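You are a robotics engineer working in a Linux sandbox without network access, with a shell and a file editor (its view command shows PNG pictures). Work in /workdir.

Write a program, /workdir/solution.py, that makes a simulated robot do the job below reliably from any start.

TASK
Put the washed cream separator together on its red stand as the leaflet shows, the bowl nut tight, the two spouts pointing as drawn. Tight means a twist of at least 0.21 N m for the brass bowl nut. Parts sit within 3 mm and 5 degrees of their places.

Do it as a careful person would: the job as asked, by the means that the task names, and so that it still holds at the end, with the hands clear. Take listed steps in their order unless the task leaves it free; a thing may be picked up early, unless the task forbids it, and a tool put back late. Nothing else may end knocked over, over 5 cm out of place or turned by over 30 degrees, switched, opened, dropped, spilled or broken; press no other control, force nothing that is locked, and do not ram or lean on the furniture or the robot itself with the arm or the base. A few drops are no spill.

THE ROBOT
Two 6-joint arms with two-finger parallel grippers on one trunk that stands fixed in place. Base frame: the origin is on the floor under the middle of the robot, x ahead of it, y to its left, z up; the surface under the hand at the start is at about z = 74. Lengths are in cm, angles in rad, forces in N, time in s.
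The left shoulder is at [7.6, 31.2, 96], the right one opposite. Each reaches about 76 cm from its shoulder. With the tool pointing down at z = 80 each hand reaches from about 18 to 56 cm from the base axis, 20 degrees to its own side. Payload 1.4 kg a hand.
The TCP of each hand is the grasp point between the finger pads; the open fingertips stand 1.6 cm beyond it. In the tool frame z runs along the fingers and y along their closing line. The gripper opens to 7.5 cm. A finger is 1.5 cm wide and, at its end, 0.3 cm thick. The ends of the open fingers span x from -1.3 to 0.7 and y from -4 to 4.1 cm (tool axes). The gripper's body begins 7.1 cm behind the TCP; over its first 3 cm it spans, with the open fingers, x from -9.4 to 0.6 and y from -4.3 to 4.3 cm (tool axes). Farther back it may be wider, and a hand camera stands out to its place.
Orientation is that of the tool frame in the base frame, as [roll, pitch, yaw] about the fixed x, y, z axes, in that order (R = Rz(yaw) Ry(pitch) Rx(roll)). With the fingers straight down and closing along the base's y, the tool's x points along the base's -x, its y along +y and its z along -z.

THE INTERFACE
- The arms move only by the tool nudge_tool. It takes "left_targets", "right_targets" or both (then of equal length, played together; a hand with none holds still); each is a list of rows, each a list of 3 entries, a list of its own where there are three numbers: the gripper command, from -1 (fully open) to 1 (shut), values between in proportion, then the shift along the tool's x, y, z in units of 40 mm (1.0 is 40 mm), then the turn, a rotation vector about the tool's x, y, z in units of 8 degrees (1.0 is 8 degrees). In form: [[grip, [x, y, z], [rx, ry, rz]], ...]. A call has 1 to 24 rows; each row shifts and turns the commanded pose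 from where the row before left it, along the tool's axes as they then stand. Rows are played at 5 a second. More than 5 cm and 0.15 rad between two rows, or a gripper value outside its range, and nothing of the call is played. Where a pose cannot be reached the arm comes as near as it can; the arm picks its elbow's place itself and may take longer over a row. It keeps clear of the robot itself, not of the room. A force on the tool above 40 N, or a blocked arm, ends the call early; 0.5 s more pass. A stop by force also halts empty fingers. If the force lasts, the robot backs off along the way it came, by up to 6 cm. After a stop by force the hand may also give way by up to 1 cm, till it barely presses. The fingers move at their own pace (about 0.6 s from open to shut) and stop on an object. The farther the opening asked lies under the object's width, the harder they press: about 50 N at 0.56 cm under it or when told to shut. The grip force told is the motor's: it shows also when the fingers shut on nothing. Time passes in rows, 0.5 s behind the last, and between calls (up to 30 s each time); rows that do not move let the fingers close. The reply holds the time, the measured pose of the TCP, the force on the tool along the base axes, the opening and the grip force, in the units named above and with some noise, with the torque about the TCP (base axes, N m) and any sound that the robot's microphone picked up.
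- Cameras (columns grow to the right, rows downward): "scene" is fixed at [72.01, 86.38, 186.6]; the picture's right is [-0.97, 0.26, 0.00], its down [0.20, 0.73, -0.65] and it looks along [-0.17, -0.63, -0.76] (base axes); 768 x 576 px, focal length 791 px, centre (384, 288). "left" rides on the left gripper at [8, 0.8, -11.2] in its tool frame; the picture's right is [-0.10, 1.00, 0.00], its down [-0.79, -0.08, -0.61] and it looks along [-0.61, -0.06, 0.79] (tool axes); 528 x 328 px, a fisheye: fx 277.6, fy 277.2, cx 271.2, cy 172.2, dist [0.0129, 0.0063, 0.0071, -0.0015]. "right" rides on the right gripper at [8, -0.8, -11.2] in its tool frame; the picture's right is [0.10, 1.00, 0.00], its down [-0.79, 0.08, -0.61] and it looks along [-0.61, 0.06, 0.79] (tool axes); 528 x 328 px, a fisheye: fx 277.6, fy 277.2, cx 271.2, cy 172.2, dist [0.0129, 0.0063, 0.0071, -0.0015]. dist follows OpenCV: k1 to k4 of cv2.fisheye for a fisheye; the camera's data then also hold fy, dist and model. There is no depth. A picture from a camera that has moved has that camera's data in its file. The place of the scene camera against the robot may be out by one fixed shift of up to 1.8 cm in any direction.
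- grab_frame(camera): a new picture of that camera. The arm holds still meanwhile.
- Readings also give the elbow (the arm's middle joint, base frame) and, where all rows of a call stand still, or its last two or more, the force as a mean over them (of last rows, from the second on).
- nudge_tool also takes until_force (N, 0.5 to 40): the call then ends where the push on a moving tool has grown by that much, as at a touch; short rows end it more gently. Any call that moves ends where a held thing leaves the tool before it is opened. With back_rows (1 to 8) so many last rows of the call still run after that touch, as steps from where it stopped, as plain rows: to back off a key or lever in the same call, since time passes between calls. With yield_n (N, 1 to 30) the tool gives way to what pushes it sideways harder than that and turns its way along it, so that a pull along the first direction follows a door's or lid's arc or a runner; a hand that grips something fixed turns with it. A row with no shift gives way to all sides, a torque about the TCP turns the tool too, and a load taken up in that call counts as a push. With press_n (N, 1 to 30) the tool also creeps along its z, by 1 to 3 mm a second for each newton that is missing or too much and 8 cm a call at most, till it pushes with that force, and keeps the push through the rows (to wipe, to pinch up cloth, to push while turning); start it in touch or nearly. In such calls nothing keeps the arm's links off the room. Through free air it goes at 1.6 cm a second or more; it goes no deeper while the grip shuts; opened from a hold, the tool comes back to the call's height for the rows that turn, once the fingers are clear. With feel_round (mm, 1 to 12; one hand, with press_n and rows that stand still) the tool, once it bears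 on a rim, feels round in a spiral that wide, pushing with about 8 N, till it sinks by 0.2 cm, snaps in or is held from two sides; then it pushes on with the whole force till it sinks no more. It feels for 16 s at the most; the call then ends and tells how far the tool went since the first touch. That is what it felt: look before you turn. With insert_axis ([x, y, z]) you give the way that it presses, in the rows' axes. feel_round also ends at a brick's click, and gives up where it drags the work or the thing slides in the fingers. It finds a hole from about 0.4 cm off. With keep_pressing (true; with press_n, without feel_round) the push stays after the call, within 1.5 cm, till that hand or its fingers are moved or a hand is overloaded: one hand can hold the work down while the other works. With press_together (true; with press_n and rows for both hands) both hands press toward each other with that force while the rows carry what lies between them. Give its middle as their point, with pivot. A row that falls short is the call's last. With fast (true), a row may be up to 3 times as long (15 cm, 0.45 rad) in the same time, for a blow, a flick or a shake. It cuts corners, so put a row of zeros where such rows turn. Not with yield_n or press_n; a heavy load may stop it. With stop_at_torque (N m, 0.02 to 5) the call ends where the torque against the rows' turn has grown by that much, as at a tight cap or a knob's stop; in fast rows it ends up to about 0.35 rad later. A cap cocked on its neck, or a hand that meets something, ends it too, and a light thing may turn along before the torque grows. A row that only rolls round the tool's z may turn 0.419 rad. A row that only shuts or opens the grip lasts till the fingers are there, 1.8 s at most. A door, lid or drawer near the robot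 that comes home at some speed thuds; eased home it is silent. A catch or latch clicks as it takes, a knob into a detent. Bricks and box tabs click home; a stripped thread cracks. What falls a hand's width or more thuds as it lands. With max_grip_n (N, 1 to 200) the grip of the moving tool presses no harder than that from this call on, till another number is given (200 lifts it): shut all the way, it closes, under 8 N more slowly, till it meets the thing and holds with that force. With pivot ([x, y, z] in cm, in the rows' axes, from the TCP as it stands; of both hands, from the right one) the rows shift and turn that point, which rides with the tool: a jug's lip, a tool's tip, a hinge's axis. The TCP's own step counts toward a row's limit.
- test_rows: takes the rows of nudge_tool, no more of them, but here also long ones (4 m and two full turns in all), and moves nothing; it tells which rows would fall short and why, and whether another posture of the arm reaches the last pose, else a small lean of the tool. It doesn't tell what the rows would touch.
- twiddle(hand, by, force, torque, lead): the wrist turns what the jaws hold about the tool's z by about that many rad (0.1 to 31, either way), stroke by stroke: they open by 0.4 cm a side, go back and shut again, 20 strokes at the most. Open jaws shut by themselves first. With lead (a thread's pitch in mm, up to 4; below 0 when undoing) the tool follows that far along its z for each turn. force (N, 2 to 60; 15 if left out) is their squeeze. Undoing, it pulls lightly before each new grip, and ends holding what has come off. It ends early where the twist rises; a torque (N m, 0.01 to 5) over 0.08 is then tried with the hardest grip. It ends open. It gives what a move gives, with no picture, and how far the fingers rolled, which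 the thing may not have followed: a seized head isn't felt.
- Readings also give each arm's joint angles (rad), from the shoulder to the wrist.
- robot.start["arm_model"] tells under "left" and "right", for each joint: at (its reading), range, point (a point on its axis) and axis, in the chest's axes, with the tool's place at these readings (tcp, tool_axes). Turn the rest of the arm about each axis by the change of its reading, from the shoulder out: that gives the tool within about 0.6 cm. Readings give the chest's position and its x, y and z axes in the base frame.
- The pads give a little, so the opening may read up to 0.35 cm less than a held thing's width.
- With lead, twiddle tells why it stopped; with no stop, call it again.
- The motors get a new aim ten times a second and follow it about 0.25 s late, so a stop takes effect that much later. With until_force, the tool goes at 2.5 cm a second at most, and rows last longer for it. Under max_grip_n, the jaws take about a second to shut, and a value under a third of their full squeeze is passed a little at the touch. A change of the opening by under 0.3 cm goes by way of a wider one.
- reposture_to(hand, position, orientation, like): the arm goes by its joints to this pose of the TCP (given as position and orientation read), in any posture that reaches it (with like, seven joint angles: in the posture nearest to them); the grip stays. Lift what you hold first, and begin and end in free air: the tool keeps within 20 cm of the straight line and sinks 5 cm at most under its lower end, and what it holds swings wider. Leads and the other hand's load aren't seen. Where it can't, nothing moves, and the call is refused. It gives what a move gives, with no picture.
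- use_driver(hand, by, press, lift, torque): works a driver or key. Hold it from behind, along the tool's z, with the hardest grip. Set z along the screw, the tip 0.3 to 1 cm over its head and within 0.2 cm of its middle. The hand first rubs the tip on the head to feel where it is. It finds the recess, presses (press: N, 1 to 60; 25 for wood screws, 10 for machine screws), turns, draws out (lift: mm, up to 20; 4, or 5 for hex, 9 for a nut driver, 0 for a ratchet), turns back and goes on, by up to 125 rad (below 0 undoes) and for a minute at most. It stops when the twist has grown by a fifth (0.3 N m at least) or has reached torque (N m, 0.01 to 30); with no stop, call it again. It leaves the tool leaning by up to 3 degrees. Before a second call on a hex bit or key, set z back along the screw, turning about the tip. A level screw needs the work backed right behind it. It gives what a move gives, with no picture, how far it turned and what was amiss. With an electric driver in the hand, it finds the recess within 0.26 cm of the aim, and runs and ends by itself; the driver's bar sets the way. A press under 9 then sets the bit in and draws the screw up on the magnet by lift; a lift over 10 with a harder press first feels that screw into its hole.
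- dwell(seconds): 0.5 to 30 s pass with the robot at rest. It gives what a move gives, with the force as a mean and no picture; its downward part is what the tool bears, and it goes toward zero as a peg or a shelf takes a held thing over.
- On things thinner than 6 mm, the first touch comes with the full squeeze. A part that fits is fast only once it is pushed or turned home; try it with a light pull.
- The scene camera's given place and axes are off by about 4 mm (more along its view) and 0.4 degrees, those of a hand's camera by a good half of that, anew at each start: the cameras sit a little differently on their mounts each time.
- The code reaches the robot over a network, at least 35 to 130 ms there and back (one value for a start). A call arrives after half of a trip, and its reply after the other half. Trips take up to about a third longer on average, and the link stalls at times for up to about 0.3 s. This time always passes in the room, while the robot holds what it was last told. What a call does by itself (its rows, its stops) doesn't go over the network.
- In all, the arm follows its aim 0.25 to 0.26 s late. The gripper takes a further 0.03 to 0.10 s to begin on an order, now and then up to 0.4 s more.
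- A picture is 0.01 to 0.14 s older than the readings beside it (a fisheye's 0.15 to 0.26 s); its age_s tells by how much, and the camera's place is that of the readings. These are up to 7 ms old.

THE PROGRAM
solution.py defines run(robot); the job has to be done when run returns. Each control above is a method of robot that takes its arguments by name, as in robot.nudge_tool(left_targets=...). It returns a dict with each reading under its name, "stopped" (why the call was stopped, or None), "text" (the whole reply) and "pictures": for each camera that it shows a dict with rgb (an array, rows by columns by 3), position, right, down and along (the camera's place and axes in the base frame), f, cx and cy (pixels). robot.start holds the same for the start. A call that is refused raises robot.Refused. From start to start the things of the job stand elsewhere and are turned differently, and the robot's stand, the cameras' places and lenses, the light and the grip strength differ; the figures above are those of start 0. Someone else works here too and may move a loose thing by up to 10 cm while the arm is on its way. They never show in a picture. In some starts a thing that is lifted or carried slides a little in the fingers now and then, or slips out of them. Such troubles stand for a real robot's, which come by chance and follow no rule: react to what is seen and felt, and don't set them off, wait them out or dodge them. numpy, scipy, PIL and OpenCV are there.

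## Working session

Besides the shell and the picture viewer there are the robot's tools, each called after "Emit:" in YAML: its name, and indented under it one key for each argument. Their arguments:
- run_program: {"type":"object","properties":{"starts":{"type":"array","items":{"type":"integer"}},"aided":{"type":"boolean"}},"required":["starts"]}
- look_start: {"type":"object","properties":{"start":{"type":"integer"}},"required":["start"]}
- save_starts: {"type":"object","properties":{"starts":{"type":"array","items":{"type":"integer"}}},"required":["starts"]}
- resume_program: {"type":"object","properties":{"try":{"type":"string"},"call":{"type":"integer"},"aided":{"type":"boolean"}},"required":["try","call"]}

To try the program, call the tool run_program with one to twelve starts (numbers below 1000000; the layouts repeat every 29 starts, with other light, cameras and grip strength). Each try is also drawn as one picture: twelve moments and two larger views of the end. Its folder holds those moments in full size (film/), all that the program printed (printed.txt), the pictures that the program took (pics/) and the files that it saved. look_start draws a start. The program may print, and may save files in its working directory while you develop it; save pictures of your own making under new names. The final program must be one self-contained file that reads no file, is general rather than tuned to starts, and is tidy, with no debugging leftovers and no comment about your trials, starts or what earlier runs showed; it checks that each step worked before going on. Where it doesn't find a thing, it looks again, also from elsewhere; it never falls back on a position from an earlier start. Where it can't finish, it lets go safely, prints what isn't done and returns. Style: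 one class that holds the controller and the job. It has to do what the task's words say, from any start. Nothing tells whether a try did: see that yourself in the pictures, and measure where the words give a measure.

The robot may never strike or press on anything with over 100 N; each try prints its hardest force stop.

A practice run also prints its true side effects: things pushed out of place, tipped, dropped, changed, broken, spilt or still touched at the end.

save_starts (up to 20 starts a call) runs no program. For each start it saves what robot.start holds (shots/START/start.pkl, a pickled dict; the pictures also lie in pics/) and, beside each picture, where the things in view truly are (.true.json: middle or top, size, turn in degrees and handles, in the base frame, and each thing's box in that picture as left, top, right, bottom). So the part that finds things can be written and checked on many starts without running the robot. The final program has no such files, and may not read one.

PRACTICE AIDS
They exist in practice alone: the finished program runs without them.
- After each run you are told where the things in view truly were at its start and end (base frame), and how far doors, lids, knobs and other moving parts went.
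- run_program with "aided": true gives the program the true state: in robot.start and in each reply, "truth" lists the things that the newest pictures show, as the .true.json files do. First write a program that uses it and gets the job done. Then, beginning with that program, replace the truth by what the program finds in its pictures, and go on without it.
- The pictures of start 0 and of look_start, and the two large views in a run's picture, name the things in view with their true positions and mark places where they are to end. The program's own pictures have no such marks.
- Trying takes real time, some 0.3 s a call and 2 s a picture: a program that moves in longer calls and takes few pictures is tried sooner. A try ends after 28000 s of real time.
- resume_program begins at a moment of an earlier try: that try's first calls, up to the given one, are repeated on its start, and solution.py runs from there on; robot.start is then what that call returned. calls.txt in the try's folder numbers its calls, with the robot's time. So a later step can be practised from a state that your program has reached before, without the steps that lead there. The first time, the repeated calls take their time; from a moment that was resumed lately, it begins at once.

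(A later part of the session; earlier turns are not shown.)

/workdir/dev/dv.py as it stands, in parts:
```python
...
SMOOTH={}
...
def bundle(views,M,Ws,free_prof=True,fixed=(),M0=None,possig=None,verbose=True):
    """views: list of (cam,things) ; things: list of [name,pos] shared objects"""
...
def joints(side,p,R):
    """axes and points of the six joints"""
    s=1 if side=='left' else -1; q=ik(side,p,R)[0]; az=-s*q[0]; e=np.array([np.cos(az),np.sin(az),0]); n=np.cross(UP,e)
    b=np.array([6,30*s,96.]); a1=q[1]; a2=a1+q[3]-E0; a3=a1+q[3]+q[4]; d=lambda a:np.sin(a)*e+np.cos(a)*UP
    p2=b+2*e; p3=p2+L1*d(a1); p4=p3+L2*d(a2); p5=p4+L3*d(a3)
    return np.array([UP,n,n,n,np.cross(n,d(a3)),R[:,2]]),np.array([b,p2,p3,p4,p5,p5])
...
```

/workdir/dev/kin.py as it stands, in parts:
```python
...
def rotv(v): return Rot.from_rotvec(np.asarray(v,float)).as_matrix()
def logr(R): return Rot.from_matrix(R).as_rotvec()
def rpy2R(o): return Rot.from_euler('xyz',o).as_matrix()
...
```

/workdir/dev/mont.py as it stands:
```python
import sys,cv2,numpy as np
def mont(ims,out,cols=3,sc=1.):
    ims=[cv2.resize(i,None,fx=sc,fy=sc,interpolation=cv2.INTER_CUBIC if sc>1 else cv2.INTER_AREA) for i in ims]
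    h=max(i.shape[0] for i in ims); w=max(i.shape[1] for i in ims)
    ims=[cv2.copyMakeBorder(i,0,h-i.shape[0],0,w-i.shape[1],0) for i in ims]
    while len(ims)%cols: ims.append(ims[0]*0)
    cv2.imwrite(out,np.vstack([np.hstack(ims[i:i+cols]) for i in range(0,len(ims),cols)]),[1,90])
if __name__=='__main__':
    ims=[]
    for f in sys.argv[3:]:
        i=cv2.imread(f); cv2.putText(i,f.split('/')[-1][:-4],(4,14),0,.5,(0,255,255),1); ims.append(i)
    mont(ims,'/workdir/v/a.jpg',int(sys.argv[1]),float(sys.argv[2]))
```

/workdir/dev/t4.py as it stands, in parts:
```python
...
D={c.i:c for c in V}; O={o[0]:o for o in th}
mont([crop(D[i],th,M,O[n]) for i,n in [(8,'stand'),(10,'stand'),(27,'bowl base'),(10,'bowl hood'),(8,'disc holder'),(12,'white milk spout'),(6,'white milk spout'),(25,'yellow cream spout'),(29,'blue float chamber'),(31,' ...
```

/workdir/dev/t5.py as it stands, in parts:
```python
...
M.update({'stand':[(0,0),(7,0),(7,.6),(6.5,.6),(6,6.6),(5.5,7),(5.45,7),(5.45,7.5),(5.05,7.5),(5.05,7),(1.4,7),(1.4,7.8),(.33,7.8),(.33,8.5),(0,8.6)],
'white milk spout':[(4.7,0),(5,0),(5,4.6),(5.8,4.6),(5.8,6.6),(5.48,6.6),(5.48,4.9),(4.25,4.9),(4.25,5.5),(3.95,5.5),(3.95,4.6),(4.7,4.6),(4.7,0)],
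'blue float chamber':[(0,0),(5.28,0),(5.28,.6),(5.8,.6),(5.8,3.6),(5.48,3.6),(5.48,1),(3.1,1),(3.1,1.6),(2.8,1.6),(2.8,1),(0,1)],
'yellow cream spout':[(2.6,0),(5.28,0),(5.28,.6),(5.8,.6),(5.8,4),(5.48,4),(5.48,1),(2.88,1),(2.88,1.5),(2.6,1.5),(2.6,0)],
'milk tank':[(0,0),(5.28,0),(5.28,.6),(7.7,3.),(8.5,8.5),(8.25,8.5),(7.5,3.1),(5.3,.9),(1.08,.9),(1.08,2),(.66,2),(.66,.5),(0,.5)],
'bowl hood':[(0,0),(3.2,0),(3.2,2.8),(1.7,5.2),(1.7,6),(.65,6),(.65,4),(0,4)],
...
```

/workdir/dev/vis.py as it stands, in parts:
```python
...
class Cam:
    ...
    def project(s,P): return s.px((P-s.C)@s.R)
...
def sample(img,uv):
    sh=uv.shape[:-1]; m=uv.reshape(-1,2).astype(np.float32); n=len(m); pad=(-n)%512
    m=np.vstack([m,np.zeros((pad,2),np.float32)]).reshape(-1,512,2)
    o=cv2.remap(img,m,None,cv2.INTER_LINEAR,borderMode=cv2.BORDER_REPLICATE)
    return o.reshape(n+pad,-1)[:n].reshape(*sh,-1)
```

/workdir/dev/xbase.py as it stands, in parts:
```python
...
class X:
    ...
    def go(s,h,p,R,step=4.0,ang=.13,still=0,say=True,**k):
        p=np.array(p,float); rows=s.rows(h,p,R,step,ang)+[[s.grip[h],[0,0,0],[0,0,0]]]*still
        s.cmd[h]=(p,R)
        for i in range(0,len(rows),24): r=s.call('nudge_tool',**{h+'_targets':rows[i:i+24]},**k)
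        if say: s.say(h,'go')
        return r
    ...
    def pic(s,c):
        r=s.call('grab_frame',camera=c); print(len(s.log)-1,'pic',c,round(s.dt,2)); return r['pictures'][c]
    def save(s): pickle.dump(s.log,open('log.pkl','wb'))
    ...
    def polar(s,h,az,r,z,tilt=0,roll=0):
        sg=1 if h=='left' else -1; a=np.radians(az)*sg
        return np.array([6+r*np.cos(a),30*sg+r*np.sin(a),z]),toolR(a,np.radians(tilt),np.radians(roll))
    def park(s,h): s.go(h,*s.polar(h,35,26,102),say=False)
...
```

View /workdir/v/a.jpg

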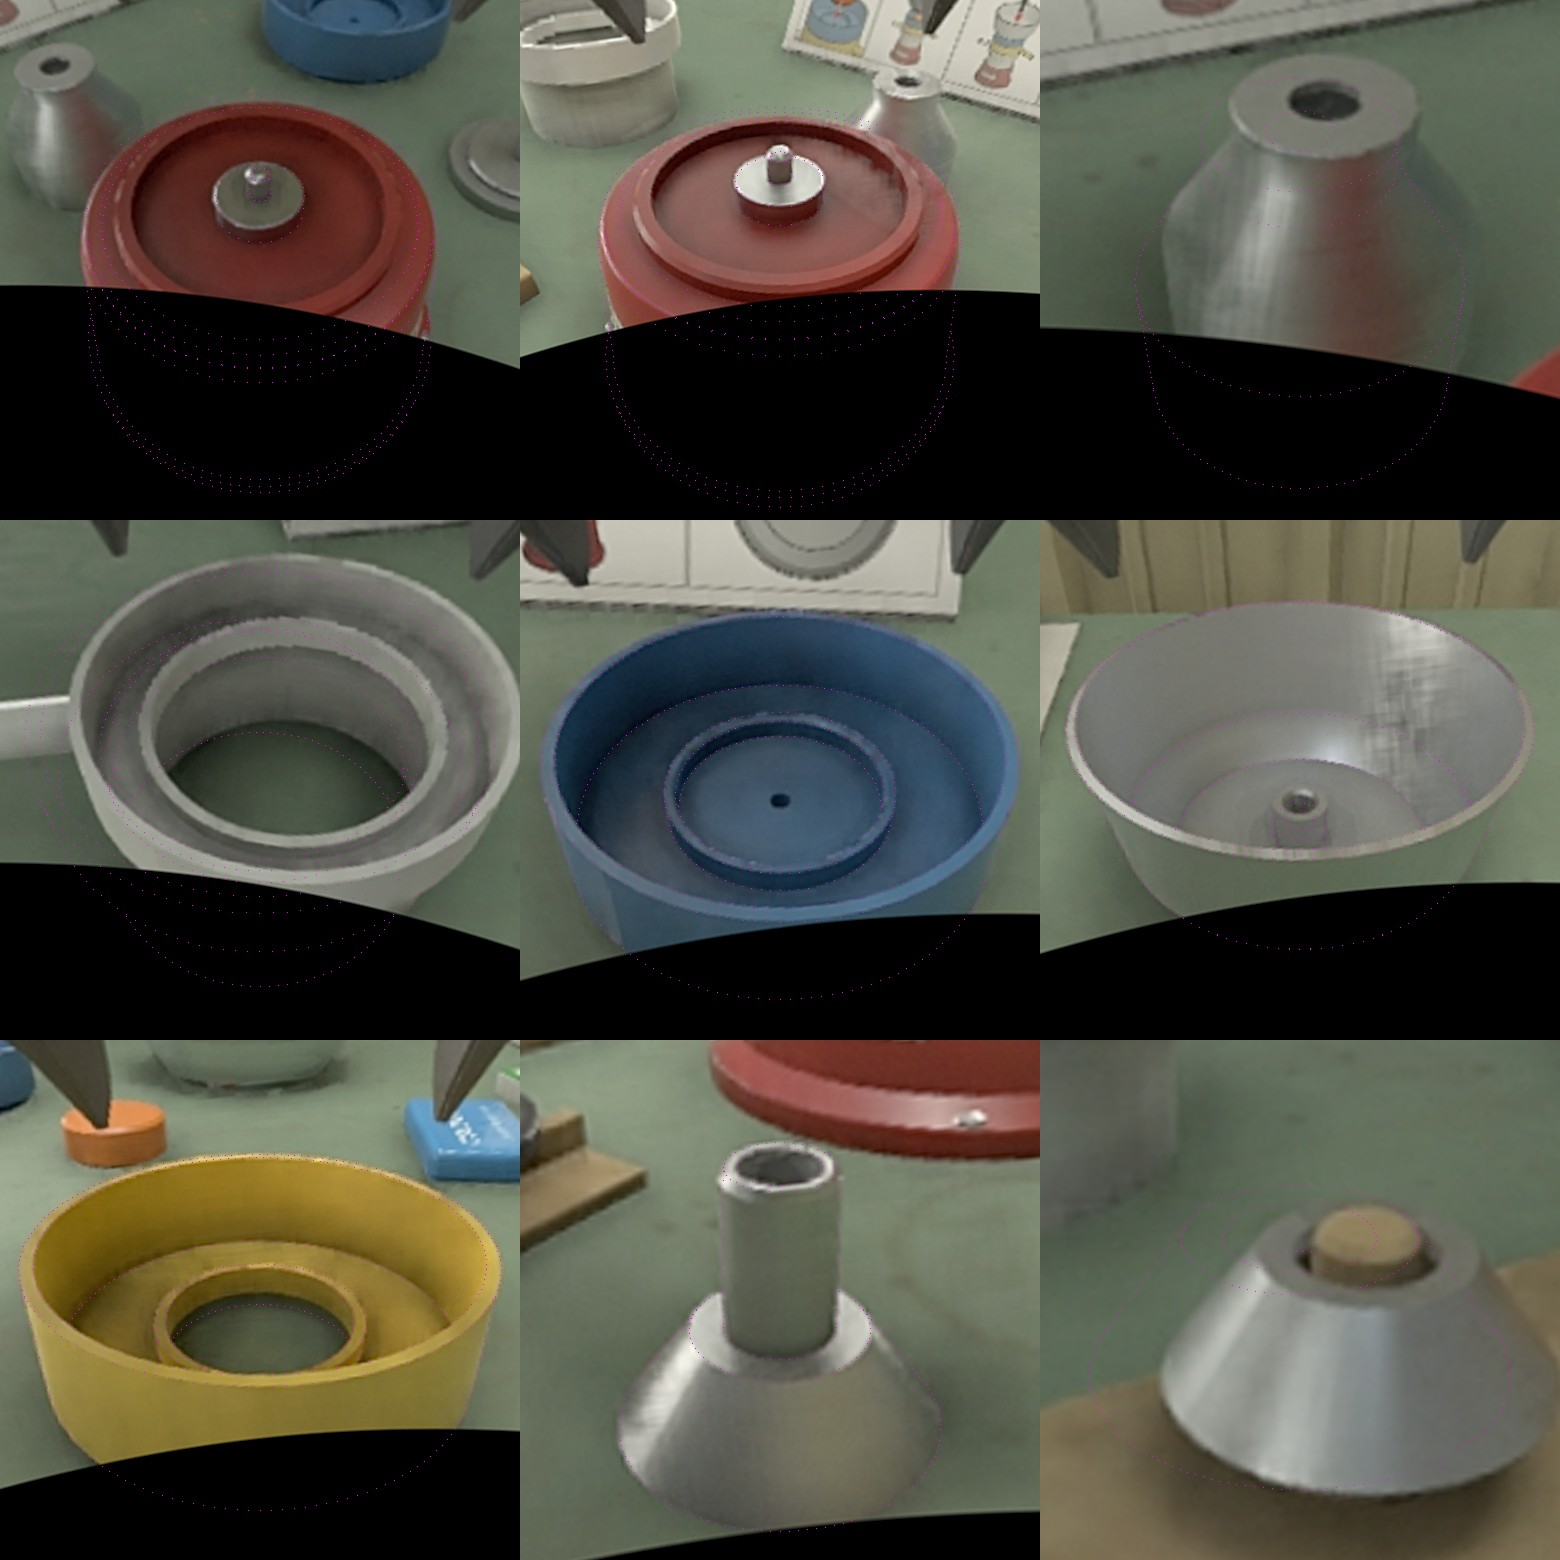

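```bash
cd /workdir/dev; cat >> dv.py <<'E'
def campred(c,x):
    if not hasattr(c,'AP'):
        p=np.array(c.rep[c.side+'_position']); R=rpy2R(c.rep[c.side+'_orientation']); A,P=joints(c.side,p,R)
        ms=[(1,(P[1]+P[2])/2,1.2),(2,(P[2]+P[3])/2,.9),(3,P[4],.4),(5,P[4]+7*R[:,2],.7)]
        c.AP=A,P,np.array([sum(np.cross(y-P[j],[0,0,-9.81*m])@A[j]/100 for k,y,m in ms if k>=j) for j in range(6)])
    A,P,tau=c.AP; d=x[:6].copy(); d[1:5]+=x[6:10]*tau[1:5]
    C=c.C0+c.R0@x[10:13]; R=c.R0@rotv(x[13:16]); Q=rotv(A*d[:,None])
    for j in range(5,-1,-1): C=P[j]+Q[j]@(C-P[j]); R=Q[j]@R
    return C,R
def fit_arm(V,say,apply):
  X={}
  for s in ('left','right'):
    cs=[c for c in V if c.side==s]
    if not cs: continue
    sg=np.r_[[.1]*3,[.004]*3]; pr=np.r_[[.05]*6,[.005,.005,.02,.02],[.2]*3,[.005]*3]
    def res(x): return np.array([np.r_[c.C-C,logr(c.R@R.T)] for c in cs for C,R in [campred(c,x)]])
    x=least_squares(lambda x:np.r_[(res(x)/sg).ravel(),x/pr],np.zeros(16),x_scale=pr,loss='soft_l1',max_nfev=30).x; X[s]=x
    print(s,np.degrees(x[:10]).round(2),x[10:13].round(2),np.degrees(x[13:]).round(2)); r=res(x); print(' rms',r[:,:3].std(0).round(3),np.degrees(r[:,3:].std(0)).round(2),'mad',np.median(abs(r[:,:3]),0).round(3),np.degrees(np.median(abs(r[:,3:]),0)).round(2))
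    for c,e in zip(cs,r):
        if say and (abs(e[:3]).max()>.2 or abs(e[3:]).max()>.008): print(c.i,e[:3].round(2),np.degrees(e[3:]).round(1),end='|')
        if apply: c.C,c.R=campred(c,x)
  return X
E
cat > t6.py <<'E'
from dv import *
import copy
np.set_printoptions(suppress=True,linewidth=200)
V,th,M=pickle.load(open('V3.pkl','rb'))
M['stand']=np.array([(0,0),(7,0),(7,.6),(6.6,.6),(6,6.2),(5.85,6.7),(5.4,7),(5.2,7),(5.2,7.7),(5.1,7.8),(4.5,7.8),(4.5,7),(1.4,7),(1.4,7.8),(.33,7.8),(.33,8.5),(.15,8.75),(0,8.8)])
M['stand'][7:12,0]=[4.7,4.7,4.6,4.1,4.1]; M['stand'][7:12,1]=[7,7.5,7.6,7.6,7]
SMOOTH.update({'stand':(4,5,6,15,16),'milk tank':(3,6)})
fit_arm(V,False,True)
V=[c for c in V if not 1044<c.i<1080]
ps={k:(1,1,.01) for k in ('stand','nut','plug')}; M0=copy.deepcopy(M)
ns=[o for o in th if o[0]!='stand']
bundle([(c,ns) for c in V],M,[6,4,3],False,M0=M,possig=ps)
fit_arm(V,False,True)
bundle([(c,ns) for c in V],M,[4,3,3,2.5,2,2],True,M0=M0,possig=ps)
fit_arm(V,True,False); print()
for n in M: print(repr(n)+':',[tuple(x) for x in np.round(M[n],2).tolist()],',')
pickle.dump((V,th,M),open('V4.pkl','wb'))
# (r,z) Hough of circles
D={c.i:c for c in V}; O={o[0]:o for o in th}
def hough(n,rmax,z0,z1,sc):
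    r,z=np.meshgrid(np.arange(.02,rmax,.04),np.arange(z1,z0,-.04)); acc=np.zeros(r.shape); cnt=np.zeros(r.shape)+20; prof=np.array(M[n])
    for c in V:
        p=O[n][1]
        if np.linalg.norm(c.C-p)>36: continue
        gx=cv2.Sobel(c.img,5,1,0)/8; gy=cv2.Sobel(c.img,5,0,1)/8; G=np.dstack([gx,gy])
        for a in np.arange(0,6.28,.26):
            P=p+np.stack([r*np.cos(a),r*np.sin(a),z],-1); uv=c.project(P); t=c.project(P+.01*np.array([-np.sin(a),np.cos(a),0]))-uv; t/=np.linalg.norm(t,axis=-1)[...,None]
            ok=(uv>1).all(-1)&(uv[...,0]<525)&(uv[...,1]<325); ok[ok]=~c.mask[uv[ok][:,1].astype(int),uv[ok][:,0].astype(int)]
            if not ok.any(): continue
            m=np.linalg.norm(sample(gx,uv)*t[...,1:]-sample(gy,uv)*t[...,:1],axis=-1); m=np.maximum(0,m-np.linalg.norm(sample(gx,uv)*t[...,:1]+sample(gy,uv)*t[...,1:],axis=-1)); acc+=ok*m/(m+.5); cnt+=ok
    im=acc/cnt; im=cv2.applyColorMap((255*im/im.max()).astype(np.uint8),cv2.COLORMAP_INFERNO); im=cv2.resize(im,None,fx=sc,fy=sc)
    f=lambda a,b:(int(a/.04*sc),int((z1-b)/.04*sc))
    for a in range(int(rmax)+1):
        for b in range(int(np.ceil(z0)),int(z1)+1): cv2.drawMarker(im,f(a,b),(255,255,255),0,5); 
        cv2.putText(im,str(a),(f(a,0)[0],12),0,.45,(255,255,255))
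    for b in range(int(np.ceil(z0)),int(z1)+1): cv2.putText(im,str(b),f(0,b),0,.45,(255,255,255))
    cv2.polylines(im,[np.array([f(*q) for q in prof])],False,(0,255,0),1)
    return im
mont([hough('stand',7.6,-.5,9.3,2.6),hough('white milk spout',6.4,-.5,7.2,3.1),hough('milk tank',9,-.5,9,2.3)],'../v/a.jpg',3)
E
time python3 t6.py
```

```text
left [-0.74 -4.28  4.13 -5.71 -1.51  1.81  0.2   0.04 -0.26  0.35] [-0.71 -0.27 -0.16] [-1.24  0.3   1.01]
 rms [0.213 0.38  0.357] [0.47 1.03 0.32] mad [0.092 0.133 0.168] [0.15 0.29 0.16]
right [ 0.88 -0.99  0.45 -0.47  2.68 -1.02  0.07 -0.    0.39 -0.04] [ 0.09 -0.08  0.2 ] [ 0.08  0.02 -0.04]
 rms [0.104 0.077 0.087] [0.18 0.22 0.15] mad [0.049 0.044 0.044] [0.11 0.18 0.07]
median px [0.64 0.53 0.83 0.86 0.31 0.95 1.02 0.63 0.31 0.26 0.63 0.33 0.35 0.38 0.4  0.45 0.52 0.54 0.86 0.44 0.52 0.9  0.63 0.86 1.07 1.21 0.73 0.74 1.05 0.86 0.96 1.08 1.06 0.4  0.4  0.43 0.35 0.51 0.38
 0.26 0.59 0.48 0.44 0.35 0.5  0.42 0.41 0.49]
left [-0.81 -5.3   5.47 -6.   -1.58  1.79  0.27 -0.29  0.33  0.62] [-0.72 -0.25 -0.05] [-0.49  0.28  0.96]
 rms [0.11  0.141 0.144] [0.25 0.23 0.18] mad [0.073 0.08  0.103] [0.11 0.14 0.13]
right [ 0.92 -1.07  0.49 -0.46  2.6  -0.99  0.08 -0.01  0.49 -0.08] [ 0.06 -0.07  0.23] [ 0.07 -0.02 -0.06]
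 rms [0.086 0.074 0.065] [0.14 0.14 0.11] mad [0.052 0.042 0.036] [0.08 0.1  0.05]
median px [0.46 0.4  0.66 0.72 0.25 0.78 0.84 0.2  0.24 0.18 0.36 0.21 0.21 0.25 0.31 0.33 0.36 0.31 0.59 0.32 0.35 0.63 0.54 0.77 0.93 0.97 0.35 0.61 0.93 0.65 0.74 0.81 0.69 0.31 0.32 0.37 0.26 0.42 0.25
 0.2  0.53 0.31 0.2  0.23 0.26 0.24 0.36 0.45]
left [-0.88 -5.81  6.07 -6.1  -1.99  2.13  0.33 -0.48  0.66  0.41] [-0.8  -0.26  0.02] [-0.08  0.17  0.4 ]
 rms [0.133 0.157 0.127] [0.27 0.31 0.18] mad [0.065 0.09  0.087] [0.18 0.19 0.12]
10 [-0.02  0.24 -0.16] [-0.1 -0.  -0.2]|12 [-0.28 -0.09 -0.05] [ 0.1 -0.3  0.3]|14 [ 0.03  0.06 -0.3 ] [-0.3 -0.   0.1]|18 [0.29 0.15 0.08] [-0.6  0.6  0. ]|1007 [ 0.1  -0.15  0.14] [ 0.5 -0.1 -0.1]|1009 [-0.36  0.14  0.  ] [ 0.2 -0.2 -0. ]|1011 [ 0.05 -0.35  0.05] [ 0.2 -0.3  0.1]|1013 [-0.03 -0.12  0.12] [ 0.6  0.1 -0.1]|1017 [ 0.05 -0.22 -0.1 ] [-0.2 -0.2  0.1]|1019 [-0.2   0.48 -0.15] [-0.4 -0.4 -0.3]|1021 [-0.24 -0.03 -0.23] [-0.  -0.7  0.3]|1025 [-0.08  0.07  0.09] [-0.4  0.6  0.1]|1027 [0.04 0.07 0.3 ] [ 0.3  0.5 -0.1]|right [ 0.91 -0.76  0.09 -0.59  2.65 -0.99  0.05  0.09  0.5  -0.03] [ 0.12 -0.06  0.19] [ 0.05  0.02 -0.06]
 rms [0.113 0.067 0.065] [0.18 0.12 0.13] mad [0.07  0.049 0.019] [0.1  0.08 0.08]
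1104 [-0.21  0.05  0.  ] [ 0.3  0.  -0.1]|1118 [ 0.26 -0.05  0.06] [-0.1  0.   0.1]|1120 [ 0.2  -0.14  0.16] [-0.2  0.1  0.1]|
'stand': [(0.0, 0.0), (7.0, 0.0), (7.0, 0.6), (6.6, 0.6), (6.0, 6.2), (5.85, 6.7), (5.4, 7.0), (4.7, 7.0), (4.7, 7.5), (4.6, 7.6), (4.1, 7.6), (4.1, 7.0), (1.4, 7.0), (1.4, 7.8), (0.33, 7.8), (0.33, 8.5), (0.15, 8.75), (0.0, 8.8)] ,
'bowl base': [(0.0, -0.0), (3.5, -0.0), (3.5, 0.78), (2.79, 0.8), (2.79, 1.13), (0.59, 1.17), (0.59, 8.26), (0.41, 8.8), (0.31, 8.8), (0.31, 7.0), (0.0, 7.0)] ,
'black sealing ring': [(3.0, 0.0), (3.26, 0.0), (3.28, 0.5), (2.85, 0.5), (3.0, 0.0)] ,
'disc holder': [(0.0, -0.0), (2.69, -0.0), (1.44, 1.81), (0.9, 1.82), (0.81, 4.6), (0.63, 4.6), (0.63, 1.0), (0.0, 1.0)] ,
'silver disc': [(0.0, -0.0), (2.69, -0.0), (1.44, 1.8), (0.94, 1.8), (1.0, 1.13), (0.0, 1.13)] ,
'brass disc': [(0.0, 0.0), (2.67, 0.0), (1.42, 1.82), (1.23, 1.82), (1.24, 2.8), (0.94, 2.8), (0.94, 1.05), (0.0, 1.05)] ,
'bowl hood': [(0.0, -0.0), (3.18, -0.0), (3.18, 2.83), (1.66, 5.25), (1.69, 6.0), (0.59, 6.0), (0.59, 4.0), (0.0, 4.0)] ,
'white milk spout': [(4.68, -0.0), (5.02, 0.0), (5.02, 4.59), (5.81, 4.59), (5.8, 6.6), (5.47, 6.6), (5.48, 4.84), (4.21, 4.84), (4.22, 5.46), (3.99, 5.51), (3.98, 4.47), (4.7, 4.47), (4.68, -0.0)] ,
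'yellow cream spout': [(2.71, -0.0), (5.13, 0.0), (5.14, 0.66), (5.77, 0.67), (5.8, 4.0), (5.48, 4.0), (5.5, 0.96), (2.87, 0.95), (2.88, 1.44), (2.58, 1.48), (2.71, -0.0)] ,
'blue float chamber': [(0.0, 0.0), (5.22, 0.0), (5.22, 0.63), (5.75, 0.64), (5.78, 3.59), (5.46, 3.6), (5.47, 1.01), (3.08, 1.01), (3.09, 1.69), (2.79, 1.58), (2.78, 1.02), (0.0, 1.02)] ,
'orange float': [(0.0, 0.0), (2.38, 0.0), (2.6, 1.99), (0.0, 2.0)] ,
'milk tank': [(0.0, 0.0), (5.2, 0.0), (5.29, 0.4), (7.47, 2.69), (8.6, 8.49), (8.38, 8.51), (7.5, 3.1), (5.35, 0.91), (1.17, 0.91), (1.17, 1.88), (0.69, 1.88), (0.69, 0.5), (0.0, 0.5)] ,
'nut': [(0.0, 0.0), (1.42, 0.0), (1.41, 1.28), (0.62, 1.3), (0.63, 0.11), (0.0, 0.11)] ,
'plug': [(0.0, -0.0), (0.56, -0.0), (0.54, 5.18), (1.06, 5.18), (1.05, 7.1), (0.0, 7.09)] ,
real	1m33.439s
user	1m27.502s
sys	0m3.099s
```

View /workdir/v/a.jpg

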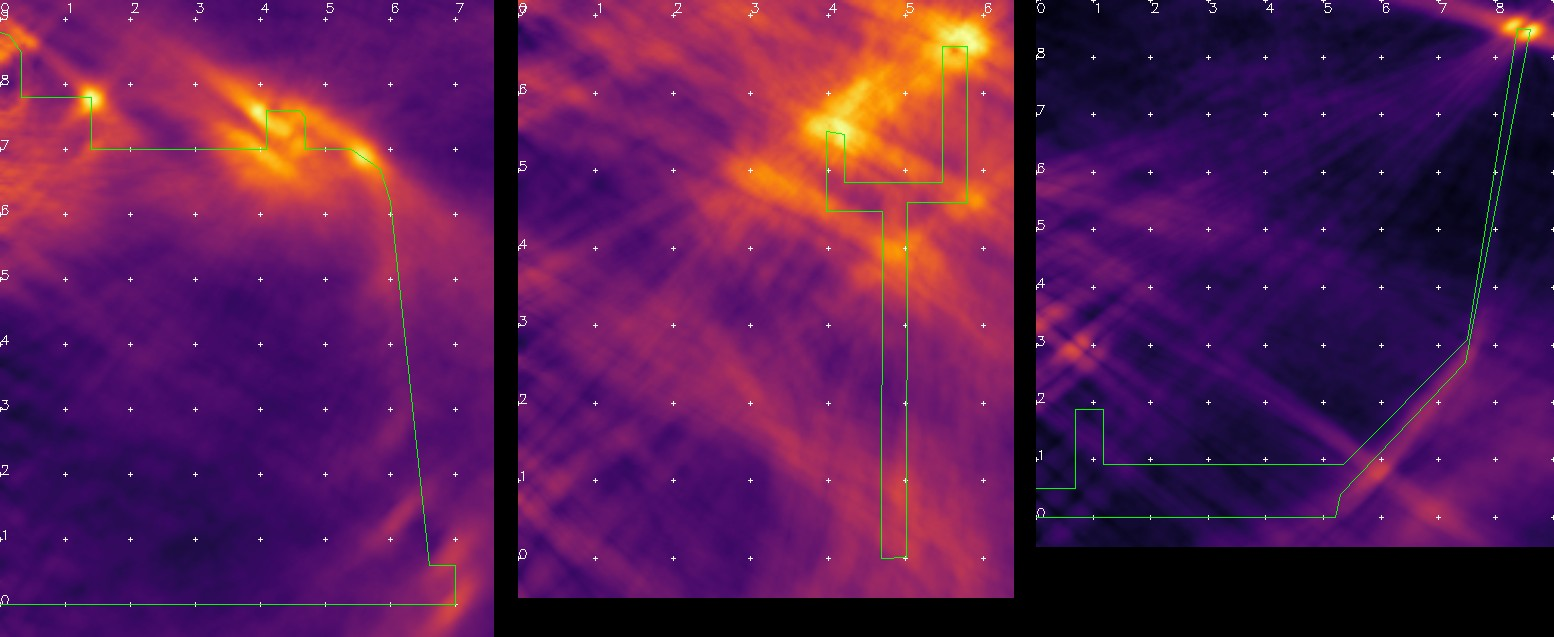

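```bash
cd /workdir/dev; cat > t7.py <<'E'
from dv import *
log=pickle.load(open('../runs/005_start5/log.pkl','rb'))
g=lambda a:(255*(a[...,::-1]/255.)**.55).astype(np.uint8)
op=np.mean([l[2]['pictures']['left']['rgb'] for l in log[:90] if l[0]=='grab_frame'],0)
sc=log[143][2]['pictures']['scene']['rgb']
mont([cv2.resize(g(op),None,fx=1.5,fy=1.5,interpolation=2),cv2.resize(g(log[139][2]['pictures']['left']['rgb']),None,fx=1.5,fy=1.5,interpolation=2),g(sc),g(cv2.resize(cv2.imread('../shots/1/pics/000_scene.png')[...,::-1][330:530,390:640],None,fx=3,fy=3,interpolation=2))],'../v/a.jpg',2)
E
python3 t7.py; python3 - <<'E'
import pickle,numpy as np
o=[]
for s in range(40):
    d=pickle.load(open(f'/workdir/shots/{s}/start.pkl','rb')); o.append(d['left_position']+d['right_position']+[d['left']['f'],d['right']['f'],d['left']['cx'],d['left']['cy']] if 'left' in d else d['left_position']+d['right_position']+[d['pictures']['left']['f'],d['pictures']['right']['f'],d['pictures']['left']['cx'],d['pictures']['left']['cy']])
o=np.array(o); print(o.min(0),o.max(0)); print(o[:,[0,1,3,4]].round().astype(int).tolist())
E
```

```text
[ 20.76  -0.7   98.91  25.44 -46.53  99.09 277.6  277.6  271.2  172.2 ] [ 35.28  51.38 103.23  32.93  -0.75 102.6  277.6  277.6  271.2  172.2 ]
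[[25, 48, 26, -9], [35, 24, 29, -41], [29, 42, 32, -24], [34, 30, 30, -40], [30, 15, 27, -44], [28, 19, 26, -8], [21, 51, 29, -40], [28, 43, 29, -16], [21, 51, 30, -40], [26, 8, 25, -47], [33, 22, 30, -39], [33, 22, 29, -42], [21, 51, 27, -1], [22, 51, 30, -41], [26, 8, 30, -14], [31, 24, 27, -4], [33, 21, 27, -6], [31, 24, 26, -7], [27, -1, 26, -37], [33, 21, 27, -4], [33, 22, 27, -3], [32, 23, 30, -40], [26, 7, 30, -15], [32, 23, 26, -9], [31, 25, 27, -4], [33, 21, 28, -44], [31, 30, 27, -36], [33, 22, 30, -40], [23, 49, 28, -42], [29, 16, 30, -14], [33, 22, 27, -5], [29, 42, 33, -22], [28, 19, 27, -6], [28, 18, 32, -11], [30, 15, 32, -11], [21, 51, 29, -40], [28, 43, 32, -23], [30, 26, 30, -40], [26, 8, 25, -46], [28, 28, 30, -40]]
```

View /workdir/v/a.jpg

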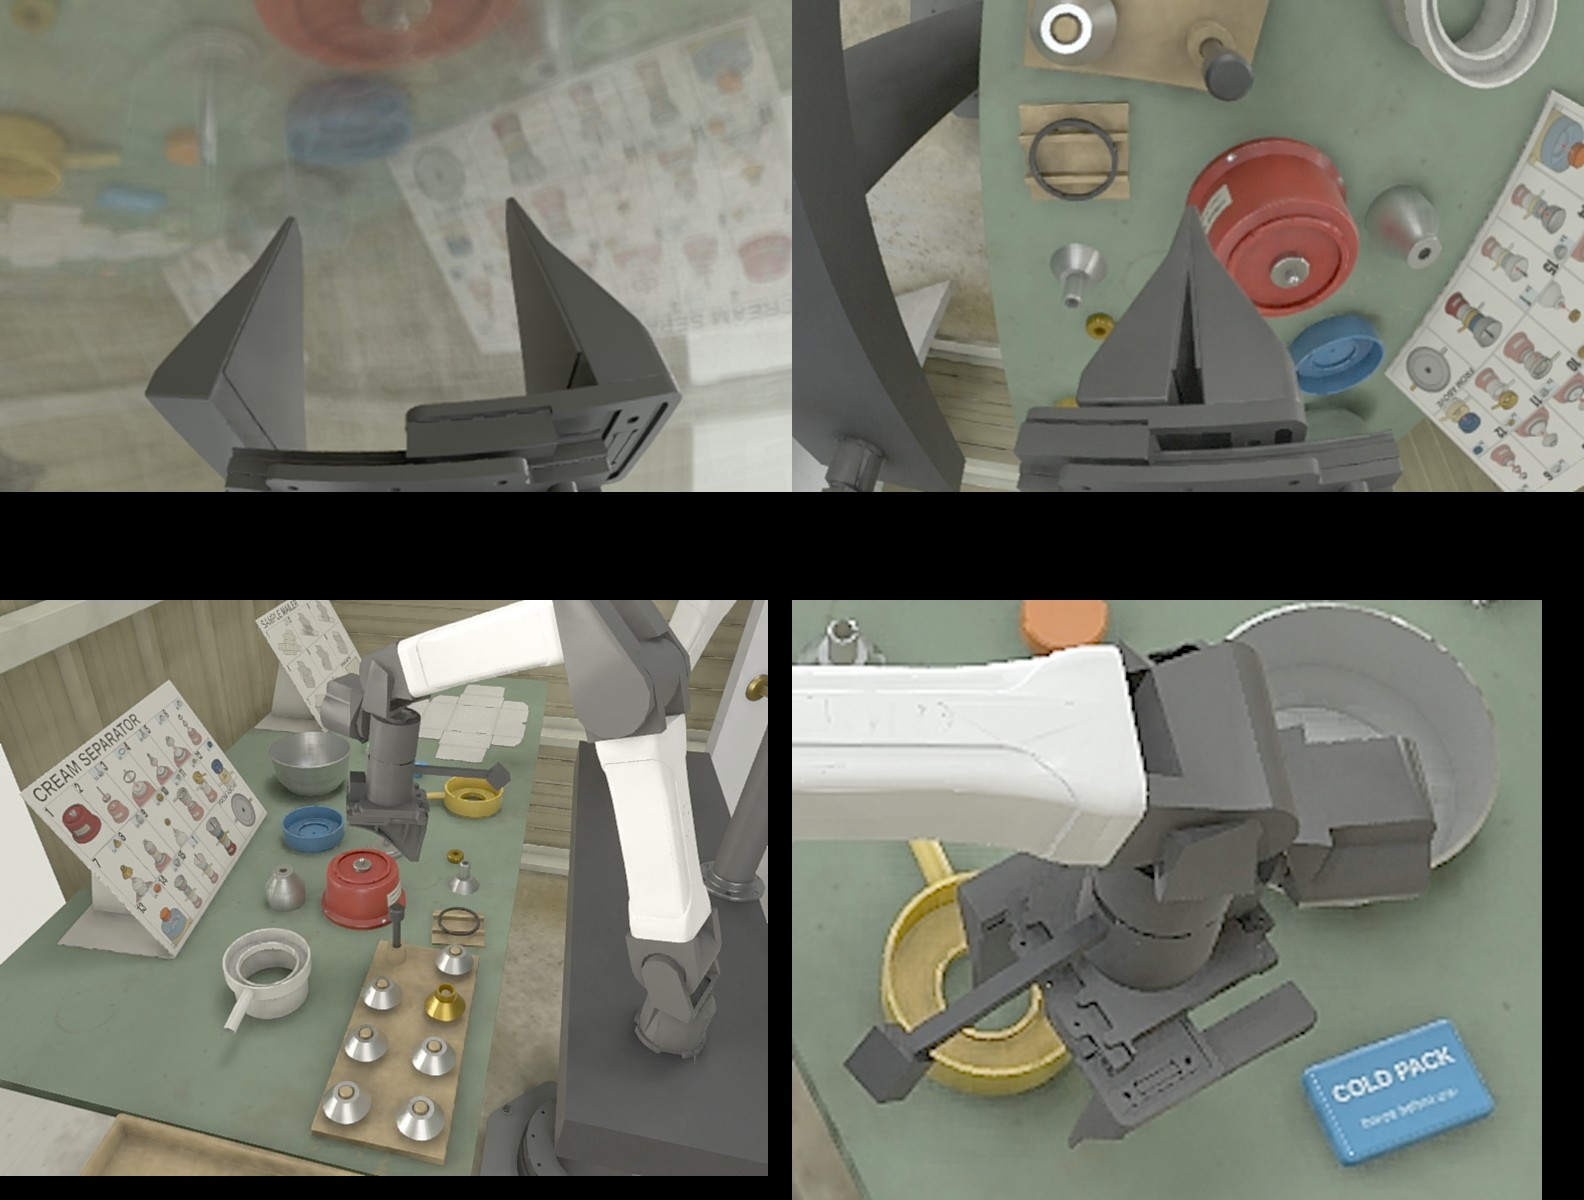

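```bash
cd /workdir/dev; cat > e3.py <<'E'
def run(robot):
    x=X(robot)
    try:
        x.park('right'); x.park('left')
        x.go('left',*x.polar('left',-25,38,93))
        x.go('right',*x.polar('right',-48,42,100,52))
        for ro,g in ((20,-1),(-30,-1),(-75,-1),(-110,-1),(65,-1),(20,1),(-75,1)):
            x.grip['left']=g; x.go('left',*x.polar('left',-25,38,93,0,ro),still=2); x.pic('right')
    finally: x.save()
E
sed -i '/^if __name__/,$d' kin.py; cat kin.py xbase.py e3.py > ../solution.py
```

```text
(no output)
```

Emit:
run_program:
  starts: [5,7,9]

```text
start 5: the program ran to its end; ended at 31 s after 19 calls; force stops 0; side effects: none; picture: runs/006_start5/film.png
truly, at the start (base frame, cm): bowl base middle [48.2, -12.8, 78.4], turned 62.0 degrees; black sealing ring middle [31.8, 5.8, 75.6], turned -80.0 degrees; disc holder middle [32.8, -5.8, 76.3], turned 18.0 degrees; silver disc middle [30.4, 40.9, 77.7], turned -89.0 degrees; silver disc middle [30.5, 32.5, 77.7], turned -89.0 degrees; silver disc middle [30.9, 15.7, 77.7], turned -89.0 degrees; silver disc middle [38.8, 41.1, 77.7], turned -89.0 degrees; silver disc middle [38.9, 32.7, 77.7], turned -89.0 degrees; silver disc middle [39.1, 24.3, 77.7], turned -89.0 degrees; brass disc middle [30.7, 24.1, 78.2], turned -89.0 degrees; bowl hood middle [60.6, 5.4, 77.0], turned -150.0 degrees; white milk spout middle [54.9, 28.0, 77.3], turned 89.0 degrees; yellow cream spout middle [38.1, -32.6, 76.0], turned 10.0 degrees; blue float chamber middle [62.6, -13.6, 75.8], turned 77.0 degrees; orange float middle [52.9, -26.3, 75.0], turned -127.0 degrees; milk tank middle [70.0, -33.3, 78.2], turned -8.0 degrees
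truly, at the end (base frame, cm): bowl base middle [48.2, -12.8, 78.4], turned 62.0 degrees; black sealing ring middle [31.8, 5.8, 75.6], turned -80.0 degrees; disc holder middle [32.8, -5.8, 76.3], turned 18.0 degrees; silver disc middle [30.4, 40.9, 77.7], turned -89.0 degrees; silver disc middle [30.5, 32.5, 77.7], turned -89.0 degrees; silver disc middle [30.9, 15.7, 77.7], turned -89.0 degrees; silver disc middle [38.8, 41.1, 77.7], turned -89.0 degrees; silver disc middle [38.9, 32.7, 77.7], turned -89.0 degrees; silver disc middle [39.1, 24.3, 77.7], turned -89.0 degrees; brass disc middle [30.7, 24.1, 78.2], turned -89.0 degrees; bowl hood middle [60.6, 5.4, 77.0], turned -150.0 degrees; white milk spout middle [54.9, 28.0, 77.3], turned 89.0 degrees; yellow cream spout middle [38.1, -32.6, 76.0], turned 10.0 degrees; blue float chamber middle [62.6, -13.6, 75.8], turned 77.0 degrees; orange float middle [52.9, -26.3, 75.0], turned -127.0 degrees; milk tank middle [70.0, -33.3, 78.2], turned -8.0 degrees
3 go left t 7.0 cmd [40.44 13.94 93.  ] err [ 0.01 -0.12  0.07] [-0.3  0.   0.1] F [-6.3, 2.7, -1.1] T [-0.02, -0.06, 0.03] w 7.5 0.2 stop None pics [] 1.36
4 go right t 10.2 cmd [ 34.1    1.21 100.  ] err [ 0.09  0.12 -0.03] [ 0.1  0.1 -0.1] F [-0.4, 0.1, 2.9] T [-0.05, 0.08, -0.04] w 7.51 0.0 stop None pics [] 2.44
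5 go left t 11.8 cmd [40.44 13.94 93.  ] err [-0.07 -0.08 -0.03] [-0.1  0.1  0.2] F [4.2, -2.5, 1.3] T [-0.03, 0.02, 0.04] w 7.5 0.1 stop None pics [] 1.14
6 pic right 2.29
7 go left t 14.3 cmd [40.44 13.94 93.  ] err [-0.03 -0.   -0.08] [ 0.1  0.1 -0.2] F [3.5, -2.0, 0.2] T [-0.02, 0.04, -0.03] w 7.5 0.1 stop None pics [] 1.35
8 pic right 1.76
9 go left t 16.7 cmd [40.44 13.94 93.  ] err [0.   0.04 0.12] [ 0.  -0.1 -0.4] F [-2.9, 1.5, -1.2] T [-0.03, -0.04, -0.02] w 7.5 0.1 stop None pics [] 1.29
10 pic right 1.57
11 go left t 18.8 cmd [40.44 13.94 93.  ] err [-0.08  0.01 -0.08] [-0.1  0.1 -0.3] F [0.4, 0.2, -0.9] T [-0.03, 0.02, -0.02] w 7.5 0.0 stop None pics [] 1.86
12 pic right 1.3
14 go left t 25.2 cmd [40.44 13.94 93.  ] err [-0.01  0.08 -0.06] [-0.1  0.   0.2] F [3.5, -2.4, 0.4] T [0.01, 0.03, 0.02] w 7.5 0.0 stop None pics [] 0.79
15 pic right 1.4
16 go left t 27.7 cmd [40.44 13.94 93.  ] err [0.12 0.02 0.04] [-0.2 -0.3 -0.2] F [-4.5, 2.2, -0.8] T [0.01, 0.0, -0.02] w 0.02 35.7 stop None pics [] 1.83
17 pic right 1.45
18 go left t 31.3 cmd [40.44 13.94 93.  ] err [ 0.08 -0.12  0.07] [ 0.   0.  -0.2] F [-2.5, 1.8, -1.3] T [0.0, -0.03, -0.01] w 0.02 35.7 stop None pics [] 3.5
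19 pic right 1.84

start 7: the program ran to its end; ended at 31 s after 19 calls; force stops 0; side effects: none; picture: runs/006_start7/film.png
truly, at the start (base frame, cm): bowl base middle [69.7, -12.2, 78.4], turned 76.0 degrees; black sealing ring middle [36.3, -12.2, 75.6], turned -83.0 degrees; disc holder middle [35.8, -30.4, 76.3], turned 21.0 degrees; silver disc middle [38.3, 25.4, 77.7], turned -93.0 degrees; silver disc middle [38.0, 17.0, 77.7], turned -93.0 degrees; silver disc middle [37.2, 0.2, 77.7], turned -93.0 degrees; silver disc middle [46.7, 25.0, 77.7], turned -93.0 degrees; silver disc middle [46.4, 16.6, 77.7], turned -93.0 degrees; silver disc middle [46.0, 8.2, 77.7], turned -93.0 degrees; brass disc middle [37.6, 8.6, 78.2], turned -93.0 degrees; bowl hood middle [62.8, 0.0, 77.0], turned 47.0 degrees; white milk spout middle [64.0, 16.1, 77.3], turned 176.0 degrees; yellow cream spout middle [37.2, -47.0, 76.0], turned -153.0 degrees; blue float chamber middle [57.7, -31.4, 75.8], turned -84.0 degrees; orange float middle [70.1, -24.0, 75.0], turned 17.0 degrees; milk tank middle [76.5, -48.7, 78.2], turned -97.0 degrees
truly, at the end (base frame, cm): bowl base middle [69.7, -12.2, 78.4], turned 76.0 degrees; black sealing ring middle [36.3, -12.2, 75.6], turned -83.0 degrees; disc holder middle [35.8, -30.4, 76.3], turned 21.0 degrees; silver disc middle [38.3, 25.4, 77.7], turned -93.0 degrees; silver disc middle [38.0, 17.0, 77.7], turned -93.0 degrees; silver disc middle [37.2, 0.2, 77.7], turned -93.0 degrees; silver disc middle [46.7, 25.0, 77.7], turned -93.0 degrees; silver disc middle [46.4, 16.6, 77.7], turned -93.0 degrees; silver disc middle [46.0, 8.2, 77.7], turned -93.0 degrees; brass disc middle [37.6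, 8.6, 78.2], turned -93.0 degrees; bowl hood middle [62.8, 0.0, 77.0], turned 47.0 degrees; white milk spout middle [64.0, 16.1, 77.3], turned 176.0 degrees; yellow cream spout middle [37.2, -47.0, 76.0], turned -153.0 degrees; blue float chamber middle [57.7, -31.4, 75.8], turned -84.0 degrees; orange float middle [70.1, -24.0, 75.0], turned 17.0 degrees; milk tank middle [76.5, -48.7, 78.2], turned -97.0 degrees
3 go left t 6.2 cmd [40.44 13.94 93.  ] err [ 0.02 -0.16  0.07] [-0.4 -0.1  0.4] F [-5.9, 3.0, -2.2] T [-0.03, -0.01, 0.04] w 7.51 0.0 stop None pics [] 1.49
4 go right t 9.4 cmd [ 34.1    1.21 100.  ] err [ 0.09  0.08 -0.3 ] [-0.2  0.3 -0.3] F [-3.6, -3.6, -1.6] T [-0.03, 0.08, 0.04] w 7.49 0.1 stop None pics [] 2.69
5 go left t 11.0 cmd [40.44 13.94 93.  ] err [-0.03 -0.01  0.04] [0.  0.1 0.3] F [-2.2, 0.7, -2.4] T [0.01, -0.01, 0.0] w 7.51 0.0 stop None pics [] 0.89
6 pic right 1.92
7 go left t 13.6 cmd [40.44 13.94 93.  ] err [-0.1   0.06 -0.06] [ 0.1  0.3 -0.3] F [5.5, -3.2, 1.0] T [0.01, 0.04, -0.02] w 7.51 0.1 stop None pics [] 1.29
8 pic right 1.62
9 go left t 16.2 cmd [40.44 13.94 93.  ] err [-0.07  0.04 -0.06] [ 0.   0.2 -0.3] F [-1.1, 0.0, -1.3] T [0.01, 0.0, 0.0] w 7.51 0.2 stop None pics [] 1.47
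10 pic right 1.44
11 go left t 18.4 cmd [40.44 13.94 93.  ] err [-0.08  0.05 -0.08] [ 0.1  0.2 -0.5] F [3.0, -0.9, 0.1] T [0.03, -0.01, -0.07] w 7.51 0.0 stop None pics [] 1.45
12 pic right 1.95
14 go left t 24.9 cmd [40.44 13.94 93.  ] err [-0.05  0.02 -0.1 ] [0.2 0.2 0.1] F [0.2, -0.2, -1.1] T [0.01, 0.02, -0.01] w 7.51 0.0 stop None pics [] 0.76
15 pic right 1.44
16 go left t 27.4 cmd [40.44 13.94 93.  ] err [-0.02 -0.07  0.01] [-0.1 -0.1 -0.1] F [-3.7, 1.4, -1.2] T [-0.03, -0.01, -0.02] w 0.0 39.2 stop None pics [] 1.56
17 pic right 1.47
18 go left t 31.1 cmd [40.44 13.94 93.  ] err [-0.09  0.06 -0.14] [ 0.   0.2 -0.3] F [5.1, -1.4, 0.9] T [0.0, 0.07, -0.02] w 0.0 39.1 stop None pics [] 2.17
19 pic right 1.53

start 9: the program ran to its end; ended at 32 s after 19 calls; force stops 0; side effects: none; picture: runs/006_start9/film.png
truly, at the start (base frame, cm): bowl base middle [58.5, 1.8, 78.4], turned 13.0 degrees; black sealing ring middle [38.9, -8.4, 75.6], turned -80.0 degrees; disc holder middle [41.9, -20.7, 76.3], turned -136.0 degrees; silver disc middle [34.8, 30.9, 77.7], turned -91.0 degrees; silver disc middle [34.6, 22.5, 77.7], turned -91.0 degrees; silver disc middle [34.2, 5.7, 77.7], turned -91.0 degrees; silver disc middle [43.2, 30.7, 77.7], turned -91.0 degrees; silver disc middle [43.0, 22.3, 77.7], turned -91.0 degrees; silver disc middle [42.8, 13.9, 77.7], turned -91.0 degrees; brass disc middle [34.4, 14.1, 78.2], turned -91.0 degrees; bowl hood middle [70.8, -0.7, 77.0], turned 9.0 degrees; white milk spout middle [58.8, 22.0, 77.3], turned 144.0 degrees; yellow cream spout middle [40.4, -45.5, 76.0], turned -52.0 degrees; blue float chamber middle [66.8, -13.1, 75.8], turned -11.0 degrees; orange float middle [53.1, -19.5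, 75.0], turned 177.0 degrees; milk tank middle [77.1, -40.1, 78.2], turned 13.0 degrees
truly, at the end (base frame, cm): bowl base middle [58.5, 1.8, 78.4], turned 13.0 degrees; black sealing ring middle [38.9, -8.4, 75.6], turned -80.0 degrees; disc holder middle [41.9, -20.7, 76.3], turned -136.0 degrees; silver disc middle [34.8, 30.9, 77.7], turned -91.0 degrees; silver disc middle [34.6, 22.5, 77.7], turned -91.0 degrees; silver disc middle [34.2, 5.7, 77.7], turned -91.0 degrees; silver disc middle [43.2, 30.7, 77.7], turned -91.0 degrees; silver disc middle [43.0, 22.3, 77.7], turned -91.0 degrees; silver disc middle [42.8, 13.9, 77.7], turned -91.0 degrees; brass disc middle [34.4, 14.1, 78.2], turned -91.0 degrees; bowl hood middle [70.8, -0.7, 77.0], turned 9.0 degrees; white milk spout middle [58.8, 22.0, 77.3], turned 144.0 degrees; yellow cream spout middle [40.4, -45.5, 76.0], turned -52.0 degrees; blue float chamber middle [66.8, -13.1, 75.8], turned -11.0 degrees; orange float middle [53.1, -19.5, 75.0], turned 177.0 degrees; milk tank middle [77.1, -40.1, 78.2], turned 13.0 degrees
3 go left t 6.8 cmd [40.44 13.94 93.  ] err [-0.05 -0.17  0.04] [-0.3 -0.5  0.4] F [-1.7, 1.7, 1.2] T [-0.02, -0.05, -0.02] w 7.49 0.0 stop None pics [] 1.54
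4 go right t 10.1 cmd [ 34.1    1.21 100.  ] err [-0.28 -0.19 -0.14] [ 0.1  0.8 -0. ] F [-2.5, -4.2, -1.4] T [-0.01, 0.08, -0.01] w 7.52 0.0 stop None pics [] 2.68
5 go left t 11.7 cmd [40.44 13.94 93.  ] err [-0.01 -0.01 -0.11] [0.1 0.3 0.6] F [4.7, -2.2, 1.1] T [-0.01, 0.0, 0.03] w 7.49 0.0 stop None pics [] 0.95
6 pic right 1.79
7 go left t 14.3 cmd [40.44 13.94 93.  ] err [-0.06 -0.   -0.08] [-0.1  0.4 -0.2] F [4.2, -2.9, 0.3] T [0.02, 0.01, -0.04] w 7.49 0.0 stop None pics [] 1.89
8 pic right 1.8
9 go left t 16.9 cmd [40.44 13.94 93.  ] err [-0.15 -0.03 -0.07] [-0.1  0.2 -0.3] F [-3.7, 1.6, -1.5] T [-0.03, 0.03, -0.06] w 7.49 0.1 stop None pics [] 1.46
10 pic right 1.52
11 go left t 19.1 cmd [40.44 13.94 93.  ] err [-0.16 -0.01 -0.07] [ 0.1  0.3 -0.4] F [4.4, -1.3, 0.5] T [-0.02, 0.01, 0.0] w 7.49 0.1 stop None pics [] 1.16
12 pic right 1.6
14 go left t 25.7 cmd [40.44 13.94 93.  ] err [-0.08  0.01 -0.04] [-0.   0.1  0.2] F [0.2, -0.6, -0.7] T [0.0, 0.03, 0.0] w 7.49 0.1 stop None pics [] 0.86
15 pic right 1.39
16 go left t 28.3 cmd [40.44 13.94 93.  ] err [0.04 0.02 0.04] [-0.1  0.1 -0.2] F [2.7, -2.2, 1.1] T [-0.01, 0.02, -0.03] w 0.0 35.2 stop None pics [] 1.39
17 pic right 1.95
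18 go left t 32.0 cmd [40.44 13.94 93.  ] err [-0.03 -0.03 -0.06] [-0.   0.1 -0.2] F [-2.7, -0.1, -1.3] T [-0.04, 0.01, 0.02] w 0.0 34.4 stop None pics [] 2.65
19 pic right 1.85
```

```bash
cd /workdir/runs; ls -ld --time-style=full-iso 00[6-9]*/solution.py 00[6-9]*/log.pkl 00[6-9]*/pics/000_scene.png; cd 006*/pics; python3 -c "
import sys,glob; sys.path.insert(0,'/workdir/dev')
from mont import *
mont([(255*(cv2.imread(f)[::-1,::-1]/255.)**.55).astype(np.uint8) for f in sorted(glob.glob('*right.png'))[1:]],'/workdir/v/a.jpg',3)"
```

```text
-rw-r--r-- 1 agent agent 6045285 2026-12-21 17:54:40.726710302 +0000 006_start5/log.pkl
-rw-r--r-- 1 agent agent  575279 1970-01-01 00:00:00.000000000 +0000 006_start5/pics/000_scene.png
-rw-r--r-- 1 agent agent    5349 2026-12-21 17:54:05.062561745 +0000 006_start5/solution.py
-rw-r--r-- 1 agent agent 6045013 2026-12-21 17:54:38.862710238 +0000 006_start7/log.pkl
-rw-r--r-- 1 agent agent  604384 1970-01-01 00:00:00.000000000 +0000 006_start7/pics/000_scene.png
-rw-r--r-- 1 agent agent    5349 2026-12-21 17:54:05.477980267 +0000 006_start7/solution.py
-rw-r--r-- 1 agent agent 6045158 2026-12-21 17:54:40.366710290 +0000 006_start9/log.pkl
-rw-r--r-- 1 agent agent  634595 1970-01-01 00:00:00.000000000 +0000 006_start9/pics/000_scene.png
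-rw-r--r-- 1 agent agent    5349 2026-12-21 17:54:05.230434184 +0000 006_start9/solution.pybash: cd: too many arguments
Traceback (most recent call last):
  File "<string>", line 4, in <module>
    mont([(255*(cv2.imread(f)[::-1,::-1]/255.)**.55).astype(np.uint8) for f in sorted(glob.glob('*right.png'))[1:]],'/workdir/v/a.jpg',3)
    ~~~~^^^^^^^^^^^^^^^^^^^^^^^^^^^^^^^^^^^^^^^^^^^^^^^^^^^^^^^^^^^^^^^^^^^^^^^^^^^^^^^^^^^^^^^^^^^^^^^^^^^^^^^^^^^^^^^^^^^^^^^^^^^^^^^^^
  File "/workdir/dev/mont.py", line 4, in mont
    h=max(i.shape[0] for i in ims); w=max(i.shape[1] for i in ims)
ValueError: max() iterable argument is empty
```

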